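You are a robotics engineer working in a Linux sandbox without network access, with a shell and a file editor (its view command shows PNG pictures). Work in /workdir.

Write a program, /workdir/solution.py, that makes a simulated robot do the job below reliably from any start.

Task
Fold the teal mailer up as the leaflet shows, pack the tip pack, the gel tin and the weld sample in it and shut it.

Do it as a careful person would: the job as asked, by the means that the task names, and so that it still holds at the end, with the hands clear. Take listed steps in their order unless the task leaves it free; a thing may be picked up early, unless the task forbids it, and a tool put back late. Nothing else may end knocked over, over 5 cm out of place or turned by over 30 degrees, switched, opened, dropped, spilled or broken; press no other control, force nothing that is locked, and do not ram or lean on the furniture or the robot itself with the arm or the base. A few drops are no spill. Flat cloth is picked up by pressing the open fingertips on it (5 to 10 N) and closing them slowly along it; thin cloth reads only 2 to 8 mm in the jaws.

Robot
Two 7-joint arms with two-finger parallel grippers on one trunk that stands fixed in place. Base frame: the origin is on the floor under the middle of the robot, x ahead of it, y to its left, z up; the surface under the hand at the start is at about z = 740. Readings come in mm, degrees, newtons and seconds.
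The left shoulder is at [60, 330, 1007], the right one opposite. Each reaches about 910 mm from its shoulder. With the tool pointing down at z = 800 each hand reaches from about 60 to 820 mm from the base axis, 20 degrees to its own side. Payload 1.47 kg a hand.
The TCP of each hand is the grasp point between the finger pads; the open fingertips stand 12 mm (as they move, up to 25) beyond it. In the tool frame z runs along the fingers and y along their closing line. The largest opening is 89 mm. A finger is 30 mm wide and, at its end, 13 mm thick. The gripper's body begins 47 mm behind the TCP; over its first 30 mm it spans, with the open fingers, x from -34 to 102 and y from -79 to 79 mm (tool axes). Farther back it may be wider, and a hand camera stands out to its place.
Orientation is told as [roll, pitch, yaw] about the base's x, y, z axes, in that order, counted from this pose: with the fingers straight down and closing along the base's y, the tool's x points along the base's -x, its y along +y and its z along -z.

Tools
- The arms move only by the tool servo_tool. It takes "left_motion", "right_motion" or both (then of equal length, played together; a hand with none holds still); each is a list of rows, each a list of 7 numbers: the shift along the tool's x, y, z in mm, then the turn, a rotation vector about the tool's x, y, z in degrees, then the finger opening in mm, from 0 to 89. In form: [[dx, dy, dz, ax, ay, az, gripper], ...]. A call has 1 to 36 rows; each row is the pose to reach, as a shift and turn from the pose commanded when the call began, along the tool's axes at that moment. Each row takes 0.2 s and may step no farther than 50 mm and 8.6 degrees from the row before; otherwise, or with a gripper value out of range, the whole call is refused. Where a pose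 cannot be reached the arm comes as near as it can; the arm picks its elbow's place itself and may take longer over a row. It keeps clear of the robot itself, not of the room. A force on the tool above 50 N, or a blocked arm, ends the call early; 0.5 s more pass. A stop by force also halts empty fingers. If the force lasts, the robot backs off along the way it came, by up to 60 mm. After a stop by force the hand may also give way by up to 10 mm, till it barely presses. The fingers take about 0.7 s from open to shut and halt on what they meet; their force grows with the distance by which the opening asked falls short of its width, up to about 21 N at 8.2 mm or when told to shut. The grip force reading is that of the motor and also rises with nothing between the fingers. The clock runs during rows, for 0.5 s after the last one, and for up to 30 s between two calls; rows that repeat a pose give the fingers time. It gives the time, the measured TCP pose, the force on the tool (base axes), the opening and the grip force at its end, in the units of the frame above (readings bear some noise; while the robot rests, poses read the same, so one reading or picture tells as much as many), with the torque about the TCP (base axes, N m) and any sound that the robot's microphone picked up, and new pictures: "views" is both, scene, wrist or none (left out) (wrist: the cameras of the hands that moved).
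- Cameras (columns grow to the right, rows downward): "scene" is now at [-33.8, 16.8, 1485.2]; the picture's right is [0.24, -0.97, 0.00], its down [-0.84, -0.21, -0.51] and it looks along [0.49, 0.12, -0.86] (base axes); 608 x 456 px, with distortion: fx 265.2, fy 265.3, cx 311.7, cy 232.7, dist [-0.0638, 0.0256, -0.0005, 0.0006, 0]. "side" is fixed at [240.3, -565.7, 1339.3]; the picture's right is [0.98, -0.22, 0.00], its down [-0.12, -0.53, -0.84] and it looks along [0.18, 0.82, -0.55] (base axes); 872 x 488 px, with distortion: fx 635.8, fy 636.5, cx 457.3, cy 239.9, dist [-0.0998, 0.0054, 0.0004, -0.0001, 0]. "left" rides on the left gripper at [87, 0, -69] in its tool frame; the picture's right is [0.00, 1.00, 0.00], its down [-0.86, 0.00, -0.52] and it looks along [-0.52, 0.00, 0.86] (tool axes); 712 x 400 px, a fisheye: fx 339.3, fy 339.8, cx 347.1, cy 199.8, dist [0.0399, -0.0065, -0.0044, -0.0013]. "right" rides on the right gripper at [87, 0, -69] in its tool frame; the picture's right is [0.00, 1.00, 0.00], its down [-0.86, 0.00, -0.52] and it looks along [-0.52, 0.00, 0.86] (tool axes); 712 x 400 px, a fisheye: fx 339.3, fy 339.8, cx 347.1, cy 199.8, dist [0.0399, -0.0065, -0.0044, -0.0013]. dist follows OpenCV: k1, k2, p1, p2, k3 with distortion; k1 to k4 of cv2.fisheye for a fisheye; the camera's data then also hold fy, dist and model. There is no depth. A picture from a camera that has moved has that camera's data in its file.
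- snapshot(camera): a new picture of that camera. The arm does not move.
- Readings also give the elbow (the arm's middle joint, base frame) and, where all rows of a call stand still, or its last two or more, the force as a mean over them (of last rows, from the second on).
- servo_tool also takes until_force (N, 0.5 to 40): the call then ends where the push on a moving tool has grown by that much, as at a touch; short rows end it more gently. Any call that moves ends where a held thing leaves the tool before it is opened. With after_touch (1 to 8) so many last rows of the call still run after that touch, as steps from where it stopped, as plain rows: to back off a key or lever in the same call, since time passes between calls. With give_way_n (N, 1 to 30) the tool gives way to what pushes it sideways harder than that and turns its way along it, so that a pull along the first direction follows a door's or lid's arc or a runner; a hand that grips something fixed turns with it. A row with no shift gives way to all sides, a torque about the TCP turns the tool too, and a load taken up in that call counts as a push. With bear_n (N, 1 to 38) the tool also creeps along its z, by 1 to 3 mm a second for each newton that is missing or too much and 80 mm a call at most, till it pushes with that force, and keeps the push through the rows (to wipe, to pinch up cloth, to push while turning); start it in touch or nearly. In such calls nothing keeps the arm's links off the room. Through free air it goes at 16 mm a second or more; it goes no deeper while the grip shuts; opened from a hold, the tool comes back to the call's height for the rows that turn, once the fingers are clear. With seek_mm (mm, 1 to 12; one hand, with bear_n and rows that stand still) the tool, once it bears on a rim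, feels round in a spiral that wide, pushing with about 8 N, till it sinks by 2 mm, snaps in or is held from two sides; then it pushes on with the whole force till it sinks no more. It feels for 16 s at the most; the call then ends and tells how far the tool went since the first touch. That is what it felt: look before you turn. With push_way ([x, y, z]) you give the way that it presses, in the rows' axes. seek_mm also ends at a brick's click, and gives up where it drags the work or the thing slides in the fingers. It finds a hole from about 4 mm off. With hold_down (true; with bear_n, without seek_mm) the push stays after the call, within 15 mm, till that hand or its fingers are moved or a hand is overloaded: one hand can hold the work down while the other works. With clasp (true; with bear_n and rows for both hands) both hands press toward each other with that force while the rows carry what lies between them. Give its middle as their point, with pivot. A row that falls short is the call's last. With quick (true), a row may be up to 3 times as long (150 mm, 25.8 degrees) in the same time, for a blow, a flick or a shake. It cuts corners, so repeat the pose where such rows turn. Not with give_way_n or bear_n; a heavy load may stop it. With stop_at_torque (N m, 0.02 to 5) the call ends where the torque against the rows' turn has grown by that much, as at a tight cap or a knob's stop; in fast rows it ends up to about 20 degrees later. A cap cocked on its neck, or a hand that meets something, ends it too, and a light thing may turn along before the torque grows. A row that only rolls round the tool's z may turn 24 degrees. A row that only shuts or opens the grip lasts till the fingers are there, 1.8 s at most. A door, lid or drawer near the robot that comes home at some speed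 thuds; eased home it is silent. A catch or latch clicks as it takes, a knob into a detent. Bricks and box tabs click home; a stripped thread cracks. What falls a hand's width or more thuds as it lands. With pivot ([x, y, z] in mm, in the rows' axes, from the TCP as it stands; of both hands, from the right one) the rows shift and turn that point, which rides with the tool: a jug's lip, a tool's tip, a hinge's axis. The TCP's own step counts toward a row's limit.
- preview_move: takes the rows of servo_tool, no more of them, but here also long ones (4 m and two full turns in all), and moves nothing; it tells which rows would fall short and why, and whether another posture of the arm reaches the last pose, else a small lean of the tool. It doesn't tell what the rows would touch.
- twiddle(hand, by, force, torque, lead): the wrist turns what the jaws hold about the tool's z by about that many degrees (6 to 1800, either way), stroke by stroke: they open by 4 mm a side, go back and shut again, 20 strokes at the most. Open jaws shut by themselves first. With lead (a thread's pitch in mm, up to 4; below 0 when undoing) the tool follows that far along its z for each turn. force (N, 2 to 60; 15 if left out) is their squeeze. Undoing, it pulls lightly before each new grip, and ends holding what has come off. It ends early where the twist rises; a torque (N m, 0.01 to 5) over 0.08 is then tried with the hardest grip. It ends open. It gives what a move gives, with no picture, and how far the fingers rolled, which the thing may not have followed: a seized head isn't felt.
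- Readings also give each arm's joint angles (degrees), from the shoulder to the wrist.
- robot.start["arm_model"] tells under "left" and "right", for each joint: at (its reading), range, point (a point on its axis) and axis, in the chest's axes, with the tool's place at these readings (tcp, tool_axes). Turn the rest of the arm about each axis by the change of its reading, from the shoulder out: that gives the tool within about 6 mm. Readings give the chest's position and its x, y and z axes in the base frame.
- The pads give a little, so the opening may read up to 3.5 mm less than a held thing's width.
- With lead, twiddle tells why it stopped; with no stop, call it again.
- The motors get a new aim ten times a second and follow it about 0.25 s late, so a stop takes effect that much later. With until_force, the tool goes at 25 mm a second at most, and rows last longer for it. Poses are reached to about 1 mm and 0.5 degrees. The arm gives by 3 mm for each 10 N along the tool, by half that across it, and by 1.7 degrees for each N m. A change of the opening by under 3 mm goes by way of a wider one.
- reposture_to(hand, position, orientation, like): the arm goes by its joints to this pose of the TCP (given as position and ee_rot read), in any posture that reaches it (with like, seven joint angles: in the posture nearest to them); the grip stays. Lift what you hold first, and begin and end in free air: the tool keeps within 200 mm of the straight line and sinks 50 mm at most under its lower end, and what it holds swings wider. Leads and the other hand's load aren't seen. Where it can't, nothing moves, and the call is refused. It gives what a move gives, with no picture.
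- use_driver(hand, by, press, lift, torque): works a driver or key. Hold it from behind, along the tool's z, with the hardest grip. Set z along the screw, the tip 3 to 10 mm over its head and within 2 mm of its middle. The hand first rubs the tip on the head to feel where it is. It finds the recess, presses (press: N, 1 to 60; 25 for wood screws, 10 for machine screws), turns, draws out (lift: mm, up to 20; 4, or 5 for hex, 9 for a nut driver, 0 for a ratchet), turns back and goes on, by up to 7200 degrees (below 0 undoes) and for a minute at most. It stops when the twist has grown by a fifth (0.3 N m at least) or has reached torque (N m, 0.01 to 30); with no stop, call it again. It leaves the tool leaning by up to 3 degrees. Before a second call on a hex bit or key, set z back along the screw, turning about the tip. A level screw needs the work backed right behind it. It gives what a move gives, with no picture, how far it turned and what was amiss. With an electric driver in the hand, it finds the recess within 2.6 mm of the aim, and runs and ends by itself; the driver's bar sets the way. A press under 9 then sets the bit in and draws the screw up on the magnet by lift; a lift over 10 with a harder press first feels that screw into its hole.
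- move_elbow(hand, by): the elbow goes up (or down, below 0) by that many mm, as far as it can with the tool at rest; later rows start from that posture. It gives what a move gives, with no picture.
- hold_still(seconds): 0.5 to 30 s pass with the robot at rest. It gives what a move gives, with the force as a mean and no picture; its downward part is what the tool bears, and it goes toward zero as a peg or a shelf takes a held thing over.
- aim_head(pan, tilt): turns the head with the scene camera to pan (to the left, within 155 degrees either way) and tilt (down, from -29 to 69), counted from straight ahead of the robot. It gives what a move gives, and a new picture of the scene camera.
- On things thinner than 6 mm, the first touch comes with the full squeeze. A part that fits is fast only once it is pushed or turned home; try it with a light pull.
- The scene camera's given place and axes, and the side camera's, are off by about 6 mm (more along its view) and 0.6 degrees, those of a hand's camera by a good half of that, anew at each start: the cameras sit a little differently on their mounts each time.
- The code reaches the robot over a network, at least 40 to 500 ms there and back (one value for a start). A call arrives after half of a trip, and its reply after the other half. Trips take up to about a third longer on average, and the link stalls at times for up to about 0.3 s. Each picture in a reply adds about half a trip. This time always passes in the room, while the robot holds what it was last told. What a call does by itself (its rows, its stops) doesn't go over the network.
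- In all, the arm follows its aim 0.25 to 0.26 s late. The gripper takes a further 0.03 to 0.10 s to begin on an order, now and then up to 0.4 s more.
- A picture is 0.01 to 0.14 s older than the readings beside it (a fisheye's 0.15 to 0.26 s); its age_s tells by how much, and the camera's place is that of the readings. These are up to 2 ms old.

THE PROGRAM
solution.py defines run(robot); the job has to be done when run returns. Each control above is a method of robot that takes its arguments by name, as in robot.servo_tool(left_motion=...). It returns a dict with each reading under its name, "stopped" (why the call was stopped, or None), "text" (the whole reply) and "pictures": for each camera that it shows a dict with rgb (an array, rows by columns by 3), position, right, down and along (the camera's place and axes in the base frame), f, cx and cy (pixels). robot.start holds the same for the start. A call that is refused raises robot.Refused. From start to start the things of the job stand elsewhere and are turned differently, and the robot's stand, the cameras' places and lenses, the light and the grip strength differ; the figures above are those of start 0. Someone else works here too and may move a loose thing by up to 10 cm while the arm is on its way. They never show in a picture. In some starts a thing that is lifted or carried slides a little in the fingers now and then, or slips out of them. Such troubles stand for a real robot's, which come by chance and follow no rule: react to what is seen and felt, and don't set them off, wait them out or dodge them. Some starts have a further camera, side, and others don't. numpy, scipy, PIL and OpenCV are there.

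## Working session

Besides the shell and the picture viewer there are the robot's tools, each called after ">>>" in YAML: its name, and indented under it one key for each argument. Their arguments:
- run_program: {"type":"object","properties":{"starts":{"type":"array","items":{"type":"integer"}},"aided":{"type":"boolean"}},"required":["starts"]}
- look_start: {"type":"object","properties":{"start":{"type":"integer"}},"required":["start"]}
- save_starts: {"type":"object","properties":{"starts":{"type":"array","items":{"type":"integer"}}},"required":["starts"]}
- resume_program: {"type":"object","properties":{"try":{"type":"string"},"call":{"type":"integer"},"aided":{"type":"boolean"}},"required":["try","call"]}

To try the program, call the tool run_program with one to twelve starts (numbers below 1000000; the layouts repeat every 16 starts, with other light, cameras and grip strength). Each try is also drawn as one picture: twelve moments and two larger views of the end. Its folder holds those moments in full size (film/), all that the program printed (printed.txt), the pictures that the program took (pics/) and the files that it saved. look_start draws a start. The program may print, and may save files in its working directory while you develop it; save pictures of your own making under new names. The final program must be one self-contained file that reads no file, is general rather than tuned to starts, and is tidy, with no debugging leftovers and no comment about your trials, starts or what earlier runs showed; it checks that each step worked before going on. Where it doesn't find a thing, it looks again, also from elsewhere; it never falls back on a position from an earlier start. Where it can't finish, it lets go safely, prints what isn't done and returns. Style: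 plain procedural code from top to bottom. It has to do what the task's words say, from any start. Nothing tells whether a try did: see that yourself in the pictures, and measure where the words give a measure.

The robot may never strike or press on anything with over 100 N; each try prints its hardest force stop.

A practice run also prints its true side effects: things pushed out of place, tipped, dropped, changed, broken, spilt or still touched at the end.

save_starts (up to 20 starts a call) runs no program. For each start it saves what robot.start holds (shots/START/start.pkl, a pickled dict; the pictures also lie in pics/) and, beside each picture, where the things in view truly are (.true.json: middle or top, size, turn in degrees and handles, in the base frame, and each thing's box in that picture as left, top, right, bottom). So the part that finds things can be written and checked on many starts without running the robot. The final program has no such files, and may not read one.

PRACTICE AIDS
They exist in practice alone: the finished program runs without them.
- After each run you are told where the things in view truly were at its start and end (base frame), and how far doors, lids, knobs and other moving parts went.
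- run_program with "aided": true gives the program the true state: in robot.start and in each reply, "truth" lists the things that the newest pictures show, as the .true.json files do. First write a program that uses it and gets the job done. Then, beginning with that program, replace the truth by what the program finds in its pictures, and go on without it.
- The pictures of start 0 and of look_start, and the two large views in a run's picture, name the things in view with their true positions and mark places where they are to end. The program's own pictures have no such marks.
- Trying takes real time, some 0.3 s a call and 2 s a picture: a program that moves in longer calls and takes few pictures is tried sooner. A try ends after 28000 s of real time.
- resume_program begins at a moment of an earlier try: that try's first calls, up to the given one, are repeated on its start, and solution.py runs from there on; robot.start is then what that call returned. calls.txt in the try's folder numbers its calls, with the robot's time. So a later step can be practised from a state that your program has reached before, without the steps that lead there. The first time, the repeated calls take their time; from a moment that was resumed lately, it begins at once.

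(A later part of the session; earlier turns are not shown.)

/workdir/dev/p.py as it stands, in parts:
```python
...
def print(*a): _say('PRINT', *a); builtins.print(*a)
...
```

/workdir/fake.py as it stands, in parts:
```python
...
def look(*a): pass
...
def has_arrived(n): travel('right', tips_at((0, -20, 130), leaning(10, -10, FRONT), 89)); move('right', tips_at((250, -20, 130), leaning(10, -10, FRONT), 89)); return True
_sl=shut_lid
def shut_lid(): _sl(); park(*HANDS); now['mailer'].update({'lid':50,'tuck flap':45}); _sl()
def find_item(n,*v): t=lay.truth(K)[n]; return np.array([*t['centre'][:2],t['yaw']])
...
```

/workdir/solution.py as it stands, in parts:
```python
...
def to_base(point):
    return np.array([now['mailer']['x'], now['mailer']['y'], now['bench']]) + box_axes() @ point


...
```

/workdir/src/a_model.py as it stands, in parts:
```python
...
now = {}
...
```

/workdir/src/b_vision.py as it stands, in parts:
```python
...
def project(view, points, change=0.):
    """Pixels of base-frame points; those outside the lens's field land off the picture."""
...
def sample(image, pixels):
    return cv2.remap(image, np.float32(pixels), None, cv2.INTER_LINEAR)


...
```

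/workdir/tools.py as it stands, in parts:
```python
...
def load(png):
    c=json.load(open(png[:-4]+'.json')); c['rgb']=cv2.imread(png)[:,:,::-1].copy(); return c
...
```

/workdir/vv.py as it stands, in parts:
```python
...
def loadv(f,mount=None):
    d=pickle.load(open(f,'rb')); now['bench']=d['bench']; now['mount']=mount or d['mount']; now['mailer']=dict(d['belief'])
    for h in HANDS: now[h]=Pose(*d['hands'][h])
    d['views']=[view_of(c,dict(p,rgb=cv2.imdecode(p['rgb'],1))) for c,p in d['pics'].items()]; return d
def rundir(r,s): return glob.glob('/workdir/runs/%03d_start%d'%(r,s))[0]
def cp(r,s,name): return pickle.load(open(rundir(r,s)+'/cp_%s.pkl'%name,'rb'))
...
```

View /workdir/tmp/a.png

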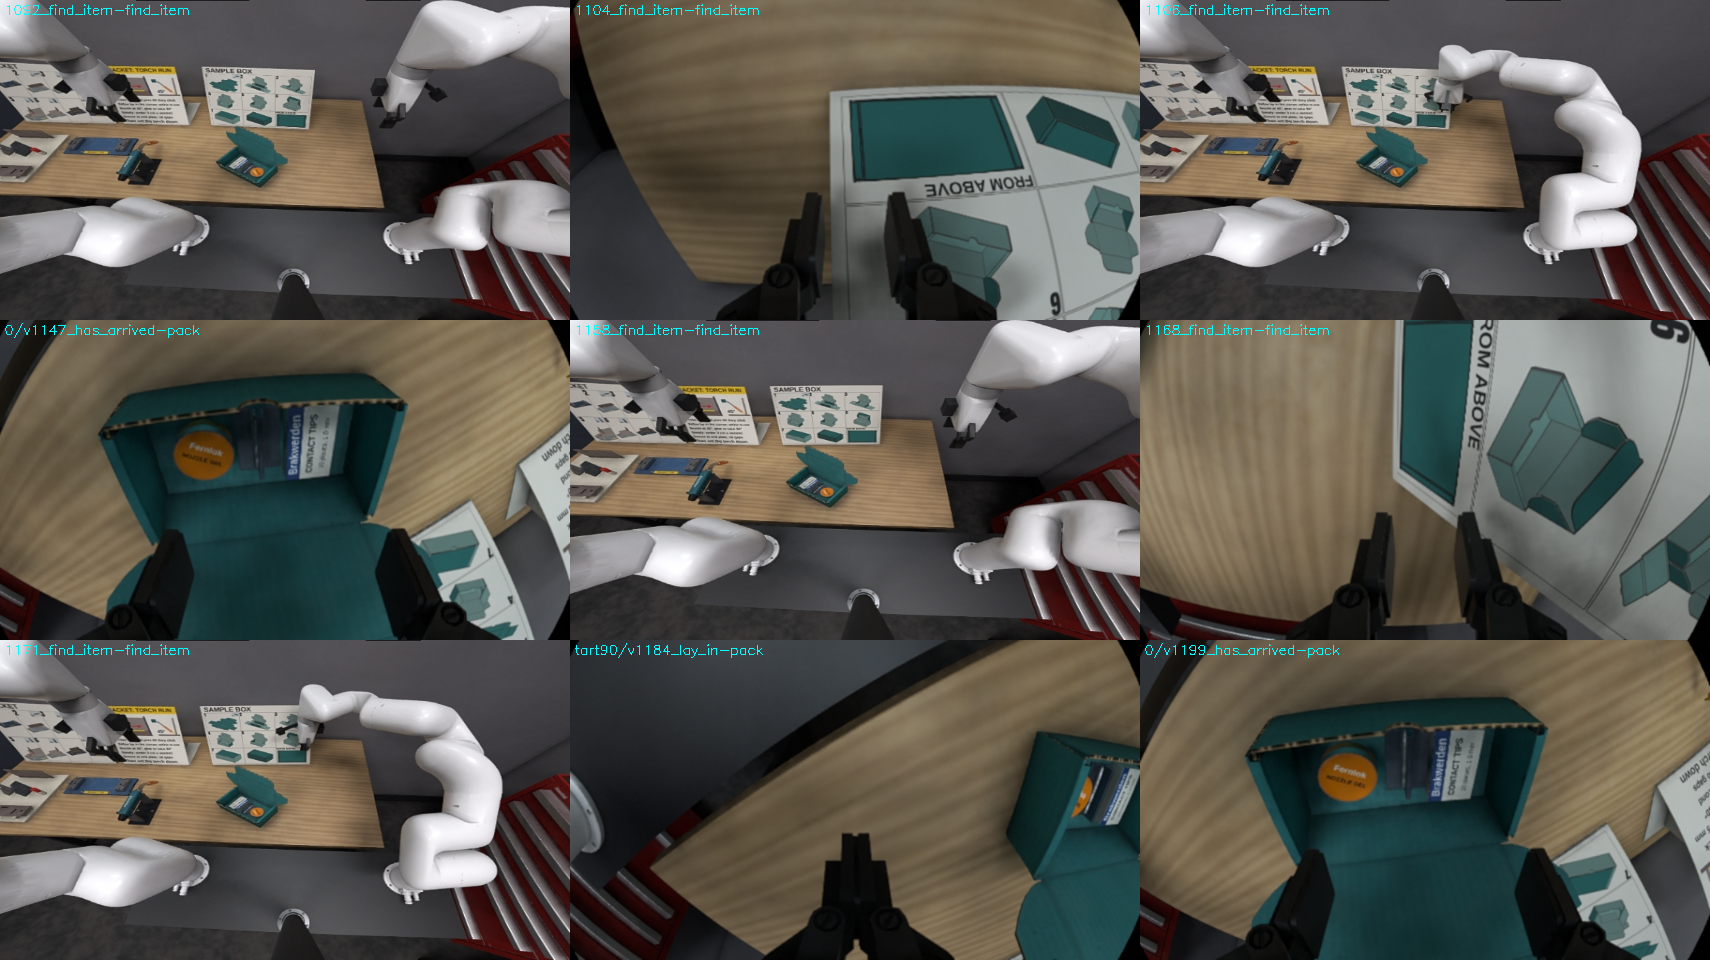

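```bash
cd /workdir; for s in 80 82 89 90; do echo "== $s"; W=190 ./lg2 65 $s "checkpoint fold_wing_left" "PRINT" | grep "bend_tuck_in<shut_lid r\|shut_lid l" | grep -v "hover<\|travel<\|crease_tuck\|bear<" | sed -n '1,9p' | sed 's/bend_tuck_in<shut_lid r//; s/shut_lid//; s/tuck flap/T/; s/ e[0-9.]* / /' | cut -d' ' -f2- | tr '\n' '|'; echo; done; cat > t1.py <<'E'
from vv import *
for s in (80,81,82,83,84,85,86,89,90,91,92,94):
    d0=rundir(65,s); g=[l for l in open(d0+'/log.txt') if 'GOAL' in l][0].strip()
    fs=sorted(glob.glob(d0+'/v*look-look.pkl')); t=[pickle.load(open(f,'rb')) for f in fs if int(f.split('/v')[-1][:4])>cp(65,s,'fold_wing_left')['clock']][:3]
    print(s,g,'front',t[0]['true']['front wall'] if t else cp(65,s,'fold_wing_left')['truth']['teal mailer front wall']['now'],[(round(d['true']['x']),round(d['true']['y']),d['true']['yaw'],round(d['true']['back wall'])) for d in t])
    out=[]
    for f in sorted(glob.glob(d0+'/v*has_arr*.pkl'))[:3]:
        d=loadv(f); now['mailer']=d['true']; v=d['views'][0]; r,g,b=np.moveaxis(v['smooth'],-1,0); hue=(g-r)/(g+r+16)
        P=lambda us,vs,z:project(v,np.array([[to_base((u,w,z)) for u in us] for w in vs]))
        out+=[np.percentile(sample(hue,P(range(-14,10,2),range(-20,22,2),8)),[20,50,80])/np.median(sample(hue,P(range(-60,60,4),[50],30)))]
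    print('    ',np.round(np.array(out[1:]).ravel()*100))
E
python3 t1.py
```

```text
== 80
 l [-17 83 30] F [-1 0 5] g 89.7 | l [-15 68 30] F [1 2 2] g 89.3 | [0 46 189] F [0 -1 0] g 25.3 | [0 42 181] F [0 0 2] g 31.2 lid:4, T:54 | [0 35 173] F [-1 1 2] g 34.7 lid:7, T:66 | [0 28 163] F [0 -1 3] g 36.3 lid:10, T:75 | [0 23 156] F [-2 0 4] g 35.1 lid:12, T:86 | [0 16 147] F [1 -2 6] g 35.1 bk:91, lid:14, T:95 | [0 7 139] F [1 -1 5] g 34.3 lid:20, T:103 |
== 82
 l [-15 84 32] F [1 0 3] g 89.0 | l [-16 69 31] F [0 1 2] g 89.0 | [0 46 189] F [0 0 0] g 24.9 | [0 43 181] F [0 -1 2] g 30.9 lid:5, T:56 | [0 35 172] F [-1 1 2] g 35.8 lid:9, T:65 | [0 29 163] F [0 1 2] g 35.8 lid:11, T:75 | [0 22 155] F [0 0 4] g 34.8 bk:89, lid:13, T:86 | [-1 14 147] F [-1 0 4] g 34.8 bk:90, lid:16, T:94 | [-1 5 138] F [0 0 5] g 34.8 lid:21, T:101 |
== 89
 l [-15 81 32] F [-1 -1 4] g 89.1 | l [-14 66 31] F [0 0 3] g 88.6 | [1 46 188] F [0 1 1] g 24.8 | [1 43 180] F [-1 -1 1] g 31.6 lid:4, T:59 | [1 35 171] F [-1 0 2] g 35.6 lid:7, T:69 | [1 29 163] F [-1 0 2] g 36.3 lid:10, T:76 | [1 22 156] F [-1 0 4] g 34.4 bk:90, lid:11, T:85 | [1 16 147] F [2 0 5] g 34.4 bk:91, lid:14, T:96 | [0 7 138] F [1 0 4] g 34.4 lid:20, T:101 |
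== 90
 l [-14 84 32] F [-2 -1 5] g 89.0 | l [-15 69 30] F [-1 1 2] g 89.0 | [0 48 189] F [0 0 -1] g 24.8 | [0 43 180] F [0 0 2] g 31.4 lid:3, T:56 | [0 35 171] F [0 0 3] g 35.3 lid:6, T:68 | [0 29 163] F [1 -1 4] g 36.4 lid:9, T:76 | [0 22 155] F [1 -1 4] g 34.6 bk:90, lid:11, T:87 | [0 14 146] F [1 -1 5] g 34.6 lid:15, T:95 | [0 5 138] F [-1 0 5] g 34.6 lid:22, T:99 |
80 GOAL {'x': 380, 'y': 245, 'yaw': -107} front 84.9 [(390, 254, -108.0, 89), (390, 254, -108.0, 89), (390, 255, -107.0, 89)]
     [87. 90. 92. 14. 16. 19.]
81 GOAL {'x': 380, 'y': 245, 'yaw': -107} front 87.0 [(378, 254, -108.0, 89), (378, 254, -108.0, 89), (378, 256, -108.0, 89)]
     [ 95.  97. 100.  10.  13.  16.]
82 GOAL {'x': 380, 'y': 245, 'yaw': -107} front 87.0 [(383, 250, -107.0, 87), (383, 250, -107.0, 87), (382, 250, -107.0, 87)]
     [92. 95. 98.  5. 11. 21.]
83 GOAL {'x': 420, 'y': 250, 'yaw': -105} front 87.5 [(423, 255, -103.0, 88), (422, 255, -103.0, 88), (422, 255, -102.0, 88)]
     [ 95. 100. 103.  -3.   4.   6.]
84 GOAL {'x': 420, 'y': 200, 'yaw': -112} front 84.4 []
     [90. 93. 96. -2.  2.  4.]
85 GOAL {'x': 430, 'y': 240, 'yaw': -106} front 85.5 []
     [89. 92. 95.  2.  6.  8.]
86 GOAL {'x': 380, 'y': 245, 'yaw': -107} front 87.8 [(383, 256, -109.0, 89), (383, 256, -109.0, 89), (382, 256, -109.0, 89)]
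     [91. 95. 98.  5.  7. 10.]
89 GOAL {'x': 370, 'y': 235, 'yaw': -109} front 85.2 [(377, 245, -110.0, 88), (376, 245, -110.0, 88), (375, 244, -109.0, 89)]
     [91. 93. 95.  5.  8. 12.]
90 GOAL {'x': 350, 'y': 180, 'yaw': -119} front 86.1 [(358, 186, -122.0, 89), (358, 186, -122.0, 89), (360, 187, -122.0, 89)]
     [ 94.  98. 101.  23.  26.  29.]
91 GOAL {'x': 370, 'y': 245, 'yaw': -107} front 87.7 [(382, 255, -107.0, 87), (381, 255, -107.0, 87), (381, 255, -107.0, 87)]
     [91. 93. 95. 10. 13. 15.]
92 GOAL {'x': 375, 'y': 220, 'yaw': -111} front 86.8 [(376, 233, -113.0, 88), (375, 234, -114.0, 88), (375, 233, -114.0, 87)]
     [92. 95. 97.  7. 10. 12.]
94 GOAL {'x': 385, 'y': 245, 'yaw': -107} front 85.4 [(395, 248, -106.0, 88), (395, 248, -106.0, 88), (396, 249, -105.0, 88)]
     [89. 92. 95.  5. 10. 12.]
```

```bash
cd /workdir; W=170 ./lg2 65 90 "checkpoint fold_wing_left" "PRINT" | grep -v "posture" | sed 's/{[^}]*ear[^}]*}//; s/bend_tuck_in<shut_lid/bt/' | awk '!/hover<|travel</ || /x:|y:|lid:|reach|held|fr:/' | sed -n '1,32p'; python3 - <<'E'
import pickle
for s in (90,80,82):
    t=pickle.load(open(f'/workdir/runs/065_start{s}/cp_fold_wing_left.pkl','rb'))['truth']
    print({k[12:]:v['now'] for k,v in t.items() if 'now' in v})
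E
```

```text
== checkpoint fold_wing_L 1369.6 real 2995 err [-0.1 1.2 0.2] 
 look look<look err [0.7 1.8 0.5]  mis 0.07 {bk:88, lid:1, tuck flap:-1} 4s
1402 shut_lid l [-14 84 32] F [-2 -1 5] g 89.0 e1.9 
1403 shut_lid l [-15 69 30] F [-1 1 2] g 89.0 e1.1 
 look look<look err [0.3 1.5 0.4]  mis 0.06 {bk:88, lid:0, tuck flap:-1} 2s
1414 crease_tuck<shut_lid r [43 54 189] F [0 0 -1] g 39.9 e2.0 
1416 crease_tuck<shut_lid r [42 54 189] F [0 0 3] g 3.1 gf25 e1.6 lid:0 
1421 crease_tuck<shut_lid r [42 23 159] F [-1 -1 2] g 3.0 gf25 e0.9 tuck flap:90, x:360 
1428 crease_tuck<shut_lid r [101 -16 211] F [-1 0 0] g 30.0 e2.4 
 look look<look err [0.1 0.2 0.1]  mis 0.06 {bk:88, lid:1, tuck flap:
1441 bt r [0 48 189] F [0 0 -1] g 24.8 e0.9 
1443 bt r [0 43 180] F [0 0 2] g 31.4 e0.7 lid:3, tuck flap:56 
1444 bt r [0 35 171] F [0 0 3] g 35.3 e0.5 lid:6, tuck flap:68 
1446 bt r [0 29 163] F [1 -1 4] g 36.4 e1.3 lid:9, tuck flap:76 
1447 bt r [0 22 155] F [1 -1 4] g 34.6 e2.0 bk:90, lid:11, tuck flap:87 
1448 bt r [0 14 146] F [1 -1 5] g 34.6 e3.2 lid:15, tuck flap:95 
1449 bt r [0 5 138] F [-1 0 5] g 34.6 e3.8 lid:22, tuck flap:99 
1451 bt r [0 -4 129] F [-1 -2 4] g 34.1 gf3 e4.2 lid:29, tuck flap:103 
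1452 bt r [0 -12 117] F [1 -3 6] g 32.6 gf4 e5.0 lid:39, tuck flap:110 
1454 shut_lid r [0 -21 104] F [-1 -3 6] g 32.7 gf4 e5.7 lid:50, tuck flap:108 
1455 shut_lid r [0 -27 92] F [1 -2 4] g 32.7 gf4 e5.3 lid:60, tuck flap:106, y:185 
1456 shut_lid r [-2 -26 88] F [6 2 20] g 43.6 gf16 e13.7 fr:91, lid:59, tuck flap:103, x:362, y:188 
1457 shut_lid r [-2 -27 89] F [6 5 21] g 43.6 gf16 e13.4 fr:87, tuck flap:98 
1459 shut_lid r [1 -37 77] F [1 1 2] g 47.8 e1.0 fr:83, lid:74, tuck flap:62, x:359, y:186 
1460 shut_lid r [1 -43 79] F [0 0 2] g 58.7 e1.2 
1461 shut_lid r [1 -49 79] F [0 1 2] g 70.9 e0.9 lid:76, x:357 
1462 shut_lid r [1 -56 74] F [-1 2 3] g 70.9 e1.6 lid:80, tuck flap:57, x:355, y:189, yaw:-123 
1463 shut_lid r [1 -56 70] F [1 2 7] g 71.3 gf3 e3.4 lid:83, tuck flap:44 
1468 shut_lid r [1 -57 87] F [1 -1 2] g 70.5 e1.4 lid:70, tuck flap:49 
1470 shut_lid r [2 -58 205] F [-1 0 0] g 70.5 e3.3 lid:49 
1471 shut_lid l [-114 106 149] F [0 1 0] g 88.5 e1.7 
 look look<look err [0.3 0.8 1. ]  mis 0.00 {lid:51} 1s
{'right inner wall': 96.3, 'back wall': 89.2, 'right wall top': 83.0, 'lid': -1.0, 'left back ear': 89.5, 'left lid wing': 91.0, 'right outer wall': 89.5, 'left outer wall': 89.6, 'tuck flap': 0.5, 'right back ear': 89.4, 'right lid wing': 92.2, 'right front ear': 89.4, 'left inner wall': 101.9, 'left wall top': 77.2, 'front wall': 86.1, 'left front ear': 89.4}
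{'left back ear': 89.4, 'back wall': 88.6, 'left outer wall': 89.6, 'left wall top': 77.0, 'left lid wing': 89.7, 'lid': -0.3, 'left inner wall': 102.1, 'left front ear': 89.4, 'front wall': 84.9, 'right back ear': 89.4, 'right outer wall': 89.5, 'right inner wall': 96.0, 'right wall top': 83.2, 'right front ear': 89.4, 'tuck flap': 1.0, 'right lid wing': 98.2}
{'back wall': 87.2, 'lid': 1.2, 'left back ear': 89.4, 'left lid wing': 89.9, 'left outer wall': 89.7, 'right back ear': 89.4, 'left wall top': 76.0, 'tuck flap': 1.0, 'right lid wing': 90.0, 'front wall': 87.0, 'right outer wall': 89.5, 'left inner wall': 103.1, 'left front ear': 89.4, 'right inner wall': 96.5, 'right wall top': 82.7, 'right front ear': 89.4}
```

```bash
cd /workdir && ls && wc -l src/*.py && cat src/a_model.py src/b_vision.py
```

```text
__pycache__
dev
ed.py
ev.py
evi.py
fake.py
keep
kin.py
lay.py
lg
lg2
mk
mk.sh
off.py
pics
rep.py
rs
runs
sheet.py
shots
show.py
solution.py
src
start0
t1.py
t2.py
t3.py
t4.py
tmp
tools.py
v.png
v1.py
v2.py
vv.py
  143 src/a_model.py
  216 src/b_vision.py
  255 src/c_arms.py
  121 src/d_survey.py
  361 src/e_fold.py
  276 src/f_pack.py
   58 src/g_run.py
 1430 total
"""Fold the teal mailer, pack the three samples into it and shut it.

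Lengths are in mm and angles in degrees. The mailer's frame stands on the bench under the middle
of the base panel: u runs to its right, v from the front wall toward the lid, z up.
"""
import re
from collections import namedtuple

import cv2
import numpy as np
from scipy.optimize import least_squares
from scipy.spatial.transform import Rotation

UP = np.array([0., 0., 1.])
FRONT = np.array([0., -1., 0.])
HANDS = ('left', 'right')
SIDE = {'left': -1, 'right': 1}
OTHER = {'left': 'right', 'right': 'left'}
CARD = 2.7

# What the program knows at the moment: the last reply, the commanded pose of each hand
# (TCP, axes, opening), the mailer's pose and fold angles, and the cameras' mount errors.
now = {}


class Failed(Exception):
    """A step that cannot be finished."""


class OutOfReach(Failed):
    """A move that the arm could not follow to its end."""


def require(good, trouble):
    if not good:
        raise Failed(trouble)


# ---------------------------------------------------------------- geometry

def turn(axis, angle):
    x, y, z = np.asarray(axis, float) / np.linalg.norm(axis)
    cross = np.array([[0, -z, y], [z, 0, -x], [-y, x, 0]])
    return np.eye(3) + np.sin(np.radians(angle)) * cross + (1 - np.cos(np.radians(angle))) * cross @ cross


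def wrap(angle):
    return (angle + 180) % 360 - 180


def bearing(vector):
    return np.degrees(np.arctan2(vector[1], vector[0]))


def polar(hinge, flat, angle, radius):
    """The point at this radius from a hinge, raised by the angle from the direction `flat`."""
    a = np.radians(angle)
    return np.asarray(hinge, float) + radius * (np.cos(a) * np.asarray(flat, float) + np.sin(a) * UP)


def mirrored(half):
    return half + [(-u, v) for u, v in half[::-1] if u]


def blank_panels():
    """name: (parent, direction away from the hinge, hinge's distance, outline), parents first.

    The base has a hinge too: the lid's weight can tip it up about the back crease.
    """
    panels = {
        'base': (None, (0, -1, 0), -51.5, mirrored([(93.2, -51.5), (93.2, 51.5)])),
        'front wall': ('base', (0, -1, 0), 51.5,
                       mirrored([(90, -51.5), (90, -109.5), (10, -109.5), (7, -102.5), (0, -99.5)])),
        'back wall': ('base', (0, 1, 0), 51.5, mirrored([(90, 51.5), (90, 109.4)])),
        'lid': ('back wall', (0, 1, 0), 109.4, mirrored([(82, 109.4), (82, 209)])),
        'tuck flap': ('lid', (0, 1, 0), 209, mirrored([(78, 209), (78, 242), (73, 255), (60, 260)]))}
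    ear = np.array([(90, 55), (138, 55), (138, 92), (112, 106), (90, 107)])
    for side, s in SIDE.items():
        for name, parent, hinge, outline in (
                ('front ear', 'front wall', 90, ear * [1, -1]),
                ('back ear', 'back wall', 90, ear),
                ('outer wall', 'base', 93.2, [(93.2, -52), (151, -52), (151, 52), (93.2, 52)]),
                ('wall top', f'{side} outer wall', 151, [(151, -50), (158, -50), (158, 50), (151, 50)]),
                ('inner wall', f'{side} wall top', 158, [(158, -48.5), (215, -45.5), (215, 45.5), (158, 48.5)]),
                ('lid wing', 'lid', 82, [(82, 110), (100, 117), (113, 129), (131.5, 153), (131.5, 185), (82, 202)])):
            panels[f'{side} {name}'] = (parent, (s, 0, 0), hinge, np.array(outline) * [s, 1])
    return panels


PANELS = blank_panels()


def edge_samples(spacing=5.):
    """Points along all panels' edges in the flat blank: panel number, place, outward direction."""
    owner, places, outward = [], [], []
    for number, (_, _, _, outline) in enumerate(PANELS.values()):
        corners = np.column_stack([outline, np.zeros(len(outline))])
        sense = np.sign(cv2.contourArea(np.float32(outline), True))
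        for a, b in zip(corners, np.roll(corners, -1, 0)):
            length = np.linalg.norm(b - a)
            for t in np.arange(spacing / 2, length - 1, spacing):
                owner.append(number)
                places.append(a + (b - a) * t / length)
                outward.append(sense * np.cross(b - a, UP) / length)
    return np.array(owner), np.array(places), np.array(outward)


def panel_map():
    """The flat blank as a picture of panel numbers, one pixel to the mm, with its origin at (300, 300)."""
    picture = np.full((600, 600), 255, np.uint8)
    for number, (_, _, _, outline) in enumerate(PANELS.values()):
        cv2.fillPoly(picture, [np.int32(np.round(outline)) + 300], number)
    return picture


EDGE_OWNER, EDGE_PLACE, EDGE_OUT = edge_samples()
PANEL_MAP = panel_map()
EDGE_CUT = PANEL_MAP[tuple(np.int32(EDGE_PLACE + 2 * EDGE_OUT + 300.5).T[1::-1])] == 255


def panel_frames(state):
    """For each panel, the axes and origin that take it from the flat blank to the base frame."""
    frames = {None: (turn(UP, state['yaw']), np.array([state['x'], state['y'], now['bench'] + CARD / 2]))}
    for name, (parent, away, hinge, _) in PANELS.items():
        axes, origin = frames[parent]
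        fold, pivot = turn((away[1], -away[0], 0), state[name]), np.array(away) * hinge
        frames[name] = (axes @ fold, origin + axes @ (pivot - fold @ pivot))
    return [np.array(part[1:]) for part in zip(*frames.values())]


def on_panel(name, u, v):
    """Where a place of the flat blank now is, in the mailer's frame."""
    axes, origin = (part[list(PANELS).index(name)] for part in panel_frames(now['mailer']))
    return to_box(origin + axes @ [u, v, 0])


def folded_edges(frames, samples=slice(None)):
    """The edge samples in the base frame: places, outward directions and their panels' normals."""
    axes, origins = (part[EDGE_OWNER[samples]] for part in frames)
    return (np.einsum('nij,nj->ni', axes, EDGE_PLACE[samples]) + origins,
            np.einsum('nij,nj->ni', axes, EDGE_OUT[samples]), axes[:, :, 2])


# ---------------------------------------------------------------- pictures

POSE = ('x', 'y', 'yaw')


def view_of(camera, picture):
    """A picture with its maps. `teal` is +1 on the mailer, -1 on wood and cut edges and 0 on greys.

    In `filled` the thin cut edges within the mailer are painted over; `lines` shows just those.
    """
    rgb = cv2.GaussianBlur(np.float32(picture['rgb']), (0, 0), 0.8)
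    red, green, blue = np.moveaxis(rgb, -1, 0)
    hue = (green - red) / (green + red + 16)
    wood = min(np.percentile(hue[red >= np.percentile(red, 70)], 30), -0.06)
    orange = (blue < 0.33 * green) & (red > 60)
    teal = np.float32(np.clip(hue / 0.12 - 0.3, 0, 1) - np.clip(2.5 * hue / wood - 1, 0, 1) * ~orange)
    disc = cv2.getStructuringElement(cv2.MORPH_ELLIPSE, (11, 11))
    filled = cv2.morphologyEx(teal, cv2.MORPH_CLOSE, disc)
    lines = np.clip(cv2.dilate(teal, disc), 0, 1) * np.clip(filled - teal - 0.4, 0, 1) * (filled > -0.3)
    return dict(picture, camera=camera, smooth=rgb, tint=green - red, teal=teal, filled=filled,
                lines=cv2.GaussianBlur(lines, (0, 0), 2))


def camera_frame(view, change=0.):
    """The camera's place and axes, corrected for how it sits on its mount."""
    mount = now['mount'][view['camera']] + change
    axes = np.column_stack([view['right'], view['down'], view['along']])
    return view['position'] + axes @ mount[:3], axes @ Rotation.from_rotvec(mount[3:], degrees=True).as_matrix()


def project(view, points, change=0.):
    """Pixels of base-frame points; those outside the lens's field land off the picture."""
    eye, axes = camera_frame(view, change)
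    x, y, z = np.moveaxis((points - eye) @ axes, -1, 0)
    k = view['dist']
    radius = np.hypot(x, y) + 1e-9
    off_axis = np.minimum(np.arctan2(radius, z), 1.35)
    if view['model'] == 'fisheye':
        scale = off_axis * np.polyval([k[3], k[2], k[1], k[0], 1], off_axis ** 2) / radius
        a, b = x * scale, y * scale
    else:
        x, y = np.array([x, y]) * np.tan(off_axis) / radius
        r2 = x * x + y * y
        scale = np.polyval([k[4], k[1], k[0], 1], r2)
        a = x * scale + 2 * k[2] * x * y + k[3] * (r2 + 2 * x * x)
        b = y * scale + 2 * k[3] * x * y + k[2] * (r2 + 2 * y * y)
    return np.stack([view['f'] * a + view['cx'], view['fy'] * b + view['cy']], -1)


def sample(image, pixels):
    return cv2.remap(image, np.float32(pixels), None, cv2.INTER_LINEAR)


def seen_edges(view, edges):
    """The edges of the faces that the camera sees: their places, pixels and outward normals in the picture."""
    places, outward, normals = edges
    facing = np.sign(np.sum((view['position'] - places) * normals, -1, keepdims=True))
    places = places + normals * facing * CARD / 2
    pixels, beyond, along = project(view, np.array([places, places + outward, places + np.cross(outward, normals)]))
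    across = (along - pixels)[..., ::-1] * [1, -1]
    across *= np.sign(np.sum(across * (beyond - pixels), -1, keepdims=True))
    return places, pixels, across / (np.linalg.norm(across, axis=-1, keepdims=True) + 1e-9)


def in_sight(view, frames, places):
    """Which of the places no panel hides from the camera."""
    axes, origins = frames
    eye, points = (view['position'] - origins)[:, None] @ axes, (places - origins[:, None]) @ axes
    crosses = (eye[..., 2] * points[..., 2] < 0) & (abs(points[..., 2]) > CARD)
    panel, place = np.nonzero(crosses)
    eye, points = eye[panel, 0], points[panel, place]
    u, v, _ = np.clip(eye + (points - eye) * eye[:, 2:] / (eye[:, 2:] - points[:, 2:]) + 300.5, 0, 599).astype(int).T
    return ~np.isin(np.arange(len(places)), place[PANEL_MAP[v, u] == panel])


def silhouette(view, frames):
    """Where the mailer would cover the picture."""
    covered, pixels = np.zeros(view['teal'].shape, np.uint8), project(view, folded_edges(frames)[0])
    for number in range(len(PANELS)):
        cv2.fillPoly(covered, [np.int32(pixels[EDGE_OWNER == number] * 4)], 1, shift=2)
    return covered


def agreement(views, state):
    """In pixels: the teal less the wood under the silhouette, and the brown lines along the cut edges in sight."""
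    frames, total = panel_frames(state), 0.
    places, outward, normals = folded_edges(frames, EDGE_CUT)
    for view in views:
        ends = project(view, places + np.multiply.outer([-2.5, 0, 2.5], np.cross(outward, normals)))
        lines = sample(view['lines'], ends).mean(0) * np.linalg.norm(ends[2] - ends[0], axis=1).clip(0, 15)
        seen = (lines > 0.5) & (np.sum((view['position'] - places) * outward, 1) > 0)
        total += np.sum(view['filled'][silhouette(view, frames) > 0] - 0.15)
        total += 12 * lines[seen][in_sight(view, frames, places[seen])].sum()
    return total


def mismatch(views, state):
    """The share of the mailer in the views that the state gets plainly wrong."""
    wrong = right = 0
    for view in views:
        covered = silhouette(view, panel_frames(state))
        near, far = (cv2.dilate(covered, np.ones((size, size))) > 0 for size in (9, 31))
        wrong += np.sum(view['filled'][cv2.erode(covered, np.ones((5, 5))) > 0] < -0.5) + np.sum(view['filled'][far & ~near] > 0.7)
        right += np.sum(view['filled'][covered > 0] > 0.5)
    return (wrong + 50) / (right + 50)


def nearest_edges(view, frames, reach):
    """The samples in sight that have the teal's edge within reach: numbers, places, misses in pixels and normals."""
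    places, pixels, across = seen_edges(view, folded_edges(frames))
    steps = np.arange(-reach - 3., reach + 4)
    lines = pixels[:, None] + steps[:, None] * across[:, None]
    teal, tint = sample(view['teal'], lines), sample(view['tint'], lines)
    drop = tint[:, :-1] - tint[:, 1:]
    in_picture = sample(np.ones_like(view['teal']), lines[:, 5:]) == 1
    is_edge = ((teal[:, :-5] > 0.5) & (teal[:, 5:] < 0.2) & in_picture
               & (drop[:, 2:-2] >= drop[:, 1:-3]) & (drop[:, 2:-2] > drop[:, 3:-1]))
    found = np.flatnonzero(is_edge.any(1) & in_sight(view, frames, places))
    window = np.argmin(np.where(is_edge[found], abs(steps[2:-3] + 0.5), 99), 1)[:, None] + np.arange(5)
    weights = np.maximum(drop[found[:, None], window], 1e-3)
    return found, places[found], np.sum(weights * (steps[window] + 0.5), 1) / weights.sum(1), across[found]


def refine(views, state, loose, reaches=(10, 7, 5, 3, 3), cameras=()):
    """Fit the state, and the mount errors of the given cameras, to the edges seen.

    The values named in `loose` follow the pictures readily; the others keep close to what they were.
    """
    names = list(state)
    values = np.concatenate([list(state.values()), *(now['mount'][camera] for camera in cameras)])
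    prior = np.r_[values[:len(names)], np.zeros(6 * len(cameras))]
    stiffness = np.array([0.3 if name in loose else 10 if name == 'base' else 1.5 for name in names]
                         + [0.5, 0.5, 0.5, 4, 4, 4] * len(cameras))
    for reach in reaches:
        frames = panel_frames(state)
        motions = np.array([folded_edges(panel_frames({**state, name: state[name] + 1}))[0] for name in names])
        motions -= folded_edges(frames)[0]
        slopes, misses = [], []
        for view in views:
            found, places, miss, across = nearest_edges(view, frames, reach)
            moved = [*project(view, places + motions[:, found])]
            for camera in cameras:
                moved += [project(view, places, change * (camera == view['camera'])) for change in np.eye(6)]
            slopes.append(np.sum((moved - project(view, places)) * across, -1).T)
            misses.append(miss)
        slopes, misses, step = np.vstack(slopes), np.concatenate(misses), np.zeros(len(values))
        for _ in range(8):
            weighted = slopes.T / (1 + (4 * (misses - slopes @ step) / reach) ** 2)
            step = np.linalg.solve(weighted @ slopes + np.diag(stiffness ** 2), weighted @ misses + stiffness ** 2 * (prior - values))
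        values = values + step
        state = dict(zip(names, values))
        now['mount'].update(zip(cameras, values[len(names):].reshape(-1, 6)))
    return state


def search_pose(views, state, span, spin):
    """The pose within span mm and spin degrees of the state's at which its outline fits best."""
    places, outward, _ = folded_edges(panel_frames(state), slice(None, None, 4))
    middle = np.array([state['x'], state['y'], 0])
    grid = np.arange(-span, span + 1., 10)
    shifts = np.stack(np.meshgrid(grid, grid, [0]), -1).reshape(-1, 1, 3)
    best = (-np.inf, state)
    for angle in np.arange(-spin, spin + 1., 5):
        inner, outer = ((places + d * outward - middle) @ turn(UP, angle).T + middle + shifts for d in (-9, 9))
        score = 0
        for view in views:
            inside, outside = (sample(view['teal'], project(view, points)) for points in (inner, outer))
            score = score + np.sum(np.clip(inside, 0, 1) * np.clip(-outside, 0, 1) + np.clip(inside, -1, 0), 1)
        dx, dy, _ = shifts[score.argmax(), 0]
        if score.max() > best[0]:
            best = (score.max(), dict(state, x=state['x'] + dx, y=state['y'] + dy, yaw=wrap(state['yaw'] + angle)))
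    return best[1]


def search_fold(views, state, fold):
    """The angle of one fold that the views bear out best. Where they tell little, it stays as it is."""
    angles = np.arange(-24 * ('ear' in fold), 40 if fold == 'base' else 121, 2.)
    return max([state[fold], *angles],
               key=lambda angle: agreement(views, {**state, fold: angle}) - 200 * min(abs(angle - state[fold]) / 20, 1))


def fit(views, state, folds):
    state = refine(views, state, POSE + folds)
    for fold in folds:
        state[fold] = search_fold(views, state, fold)
    return refine(views, state, POSE + folds, (7, 5, 3, 3))


def locate(views, folds=(), doubt=0.06):
    """Update the mailer's pose and the given folds. If they fit badly, it is searched for round about."""
    state = fit(views, now['mailer'], folds)
    if mismatch(views, state) > doubt:
        elsewhere = fit(views, search_pose(views, now['mailer'], 110, 35), folds)
        state = max(state, elsewhere, key=lambda option: agreement(views, option))
    require(mismatch(views, state) < 0.35, 'the mailer does not look as it should')
    now['mailer'] = state


def look(*folds):
    """Measure the mailer's pose and the given folds with both hands' cameras."""
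    before = to_base((0, 0, 0))
    locate(take_views(*HANDS), folds)
    require(np.linalg.norm(to_box(before)) < 35, 'the mailer has moved')


def look_afresh():
    """Measure the pose and all folds that can still move, with all cameras."""
    views = take_views('scene', *HANDS)
    folds = ['back wall', 'base', 'front wall', 'lid', 'tuck flap']
    for hand in HANDS:
        folds += [f'{hand} lid wing']
        if hand not in now['locked']:
            folds += [f'{hand} {name}' for name in ('outer wall', 'inner wall', 'front ear', 'back ear')]
    locate(views, tuple(folds), 0)
```

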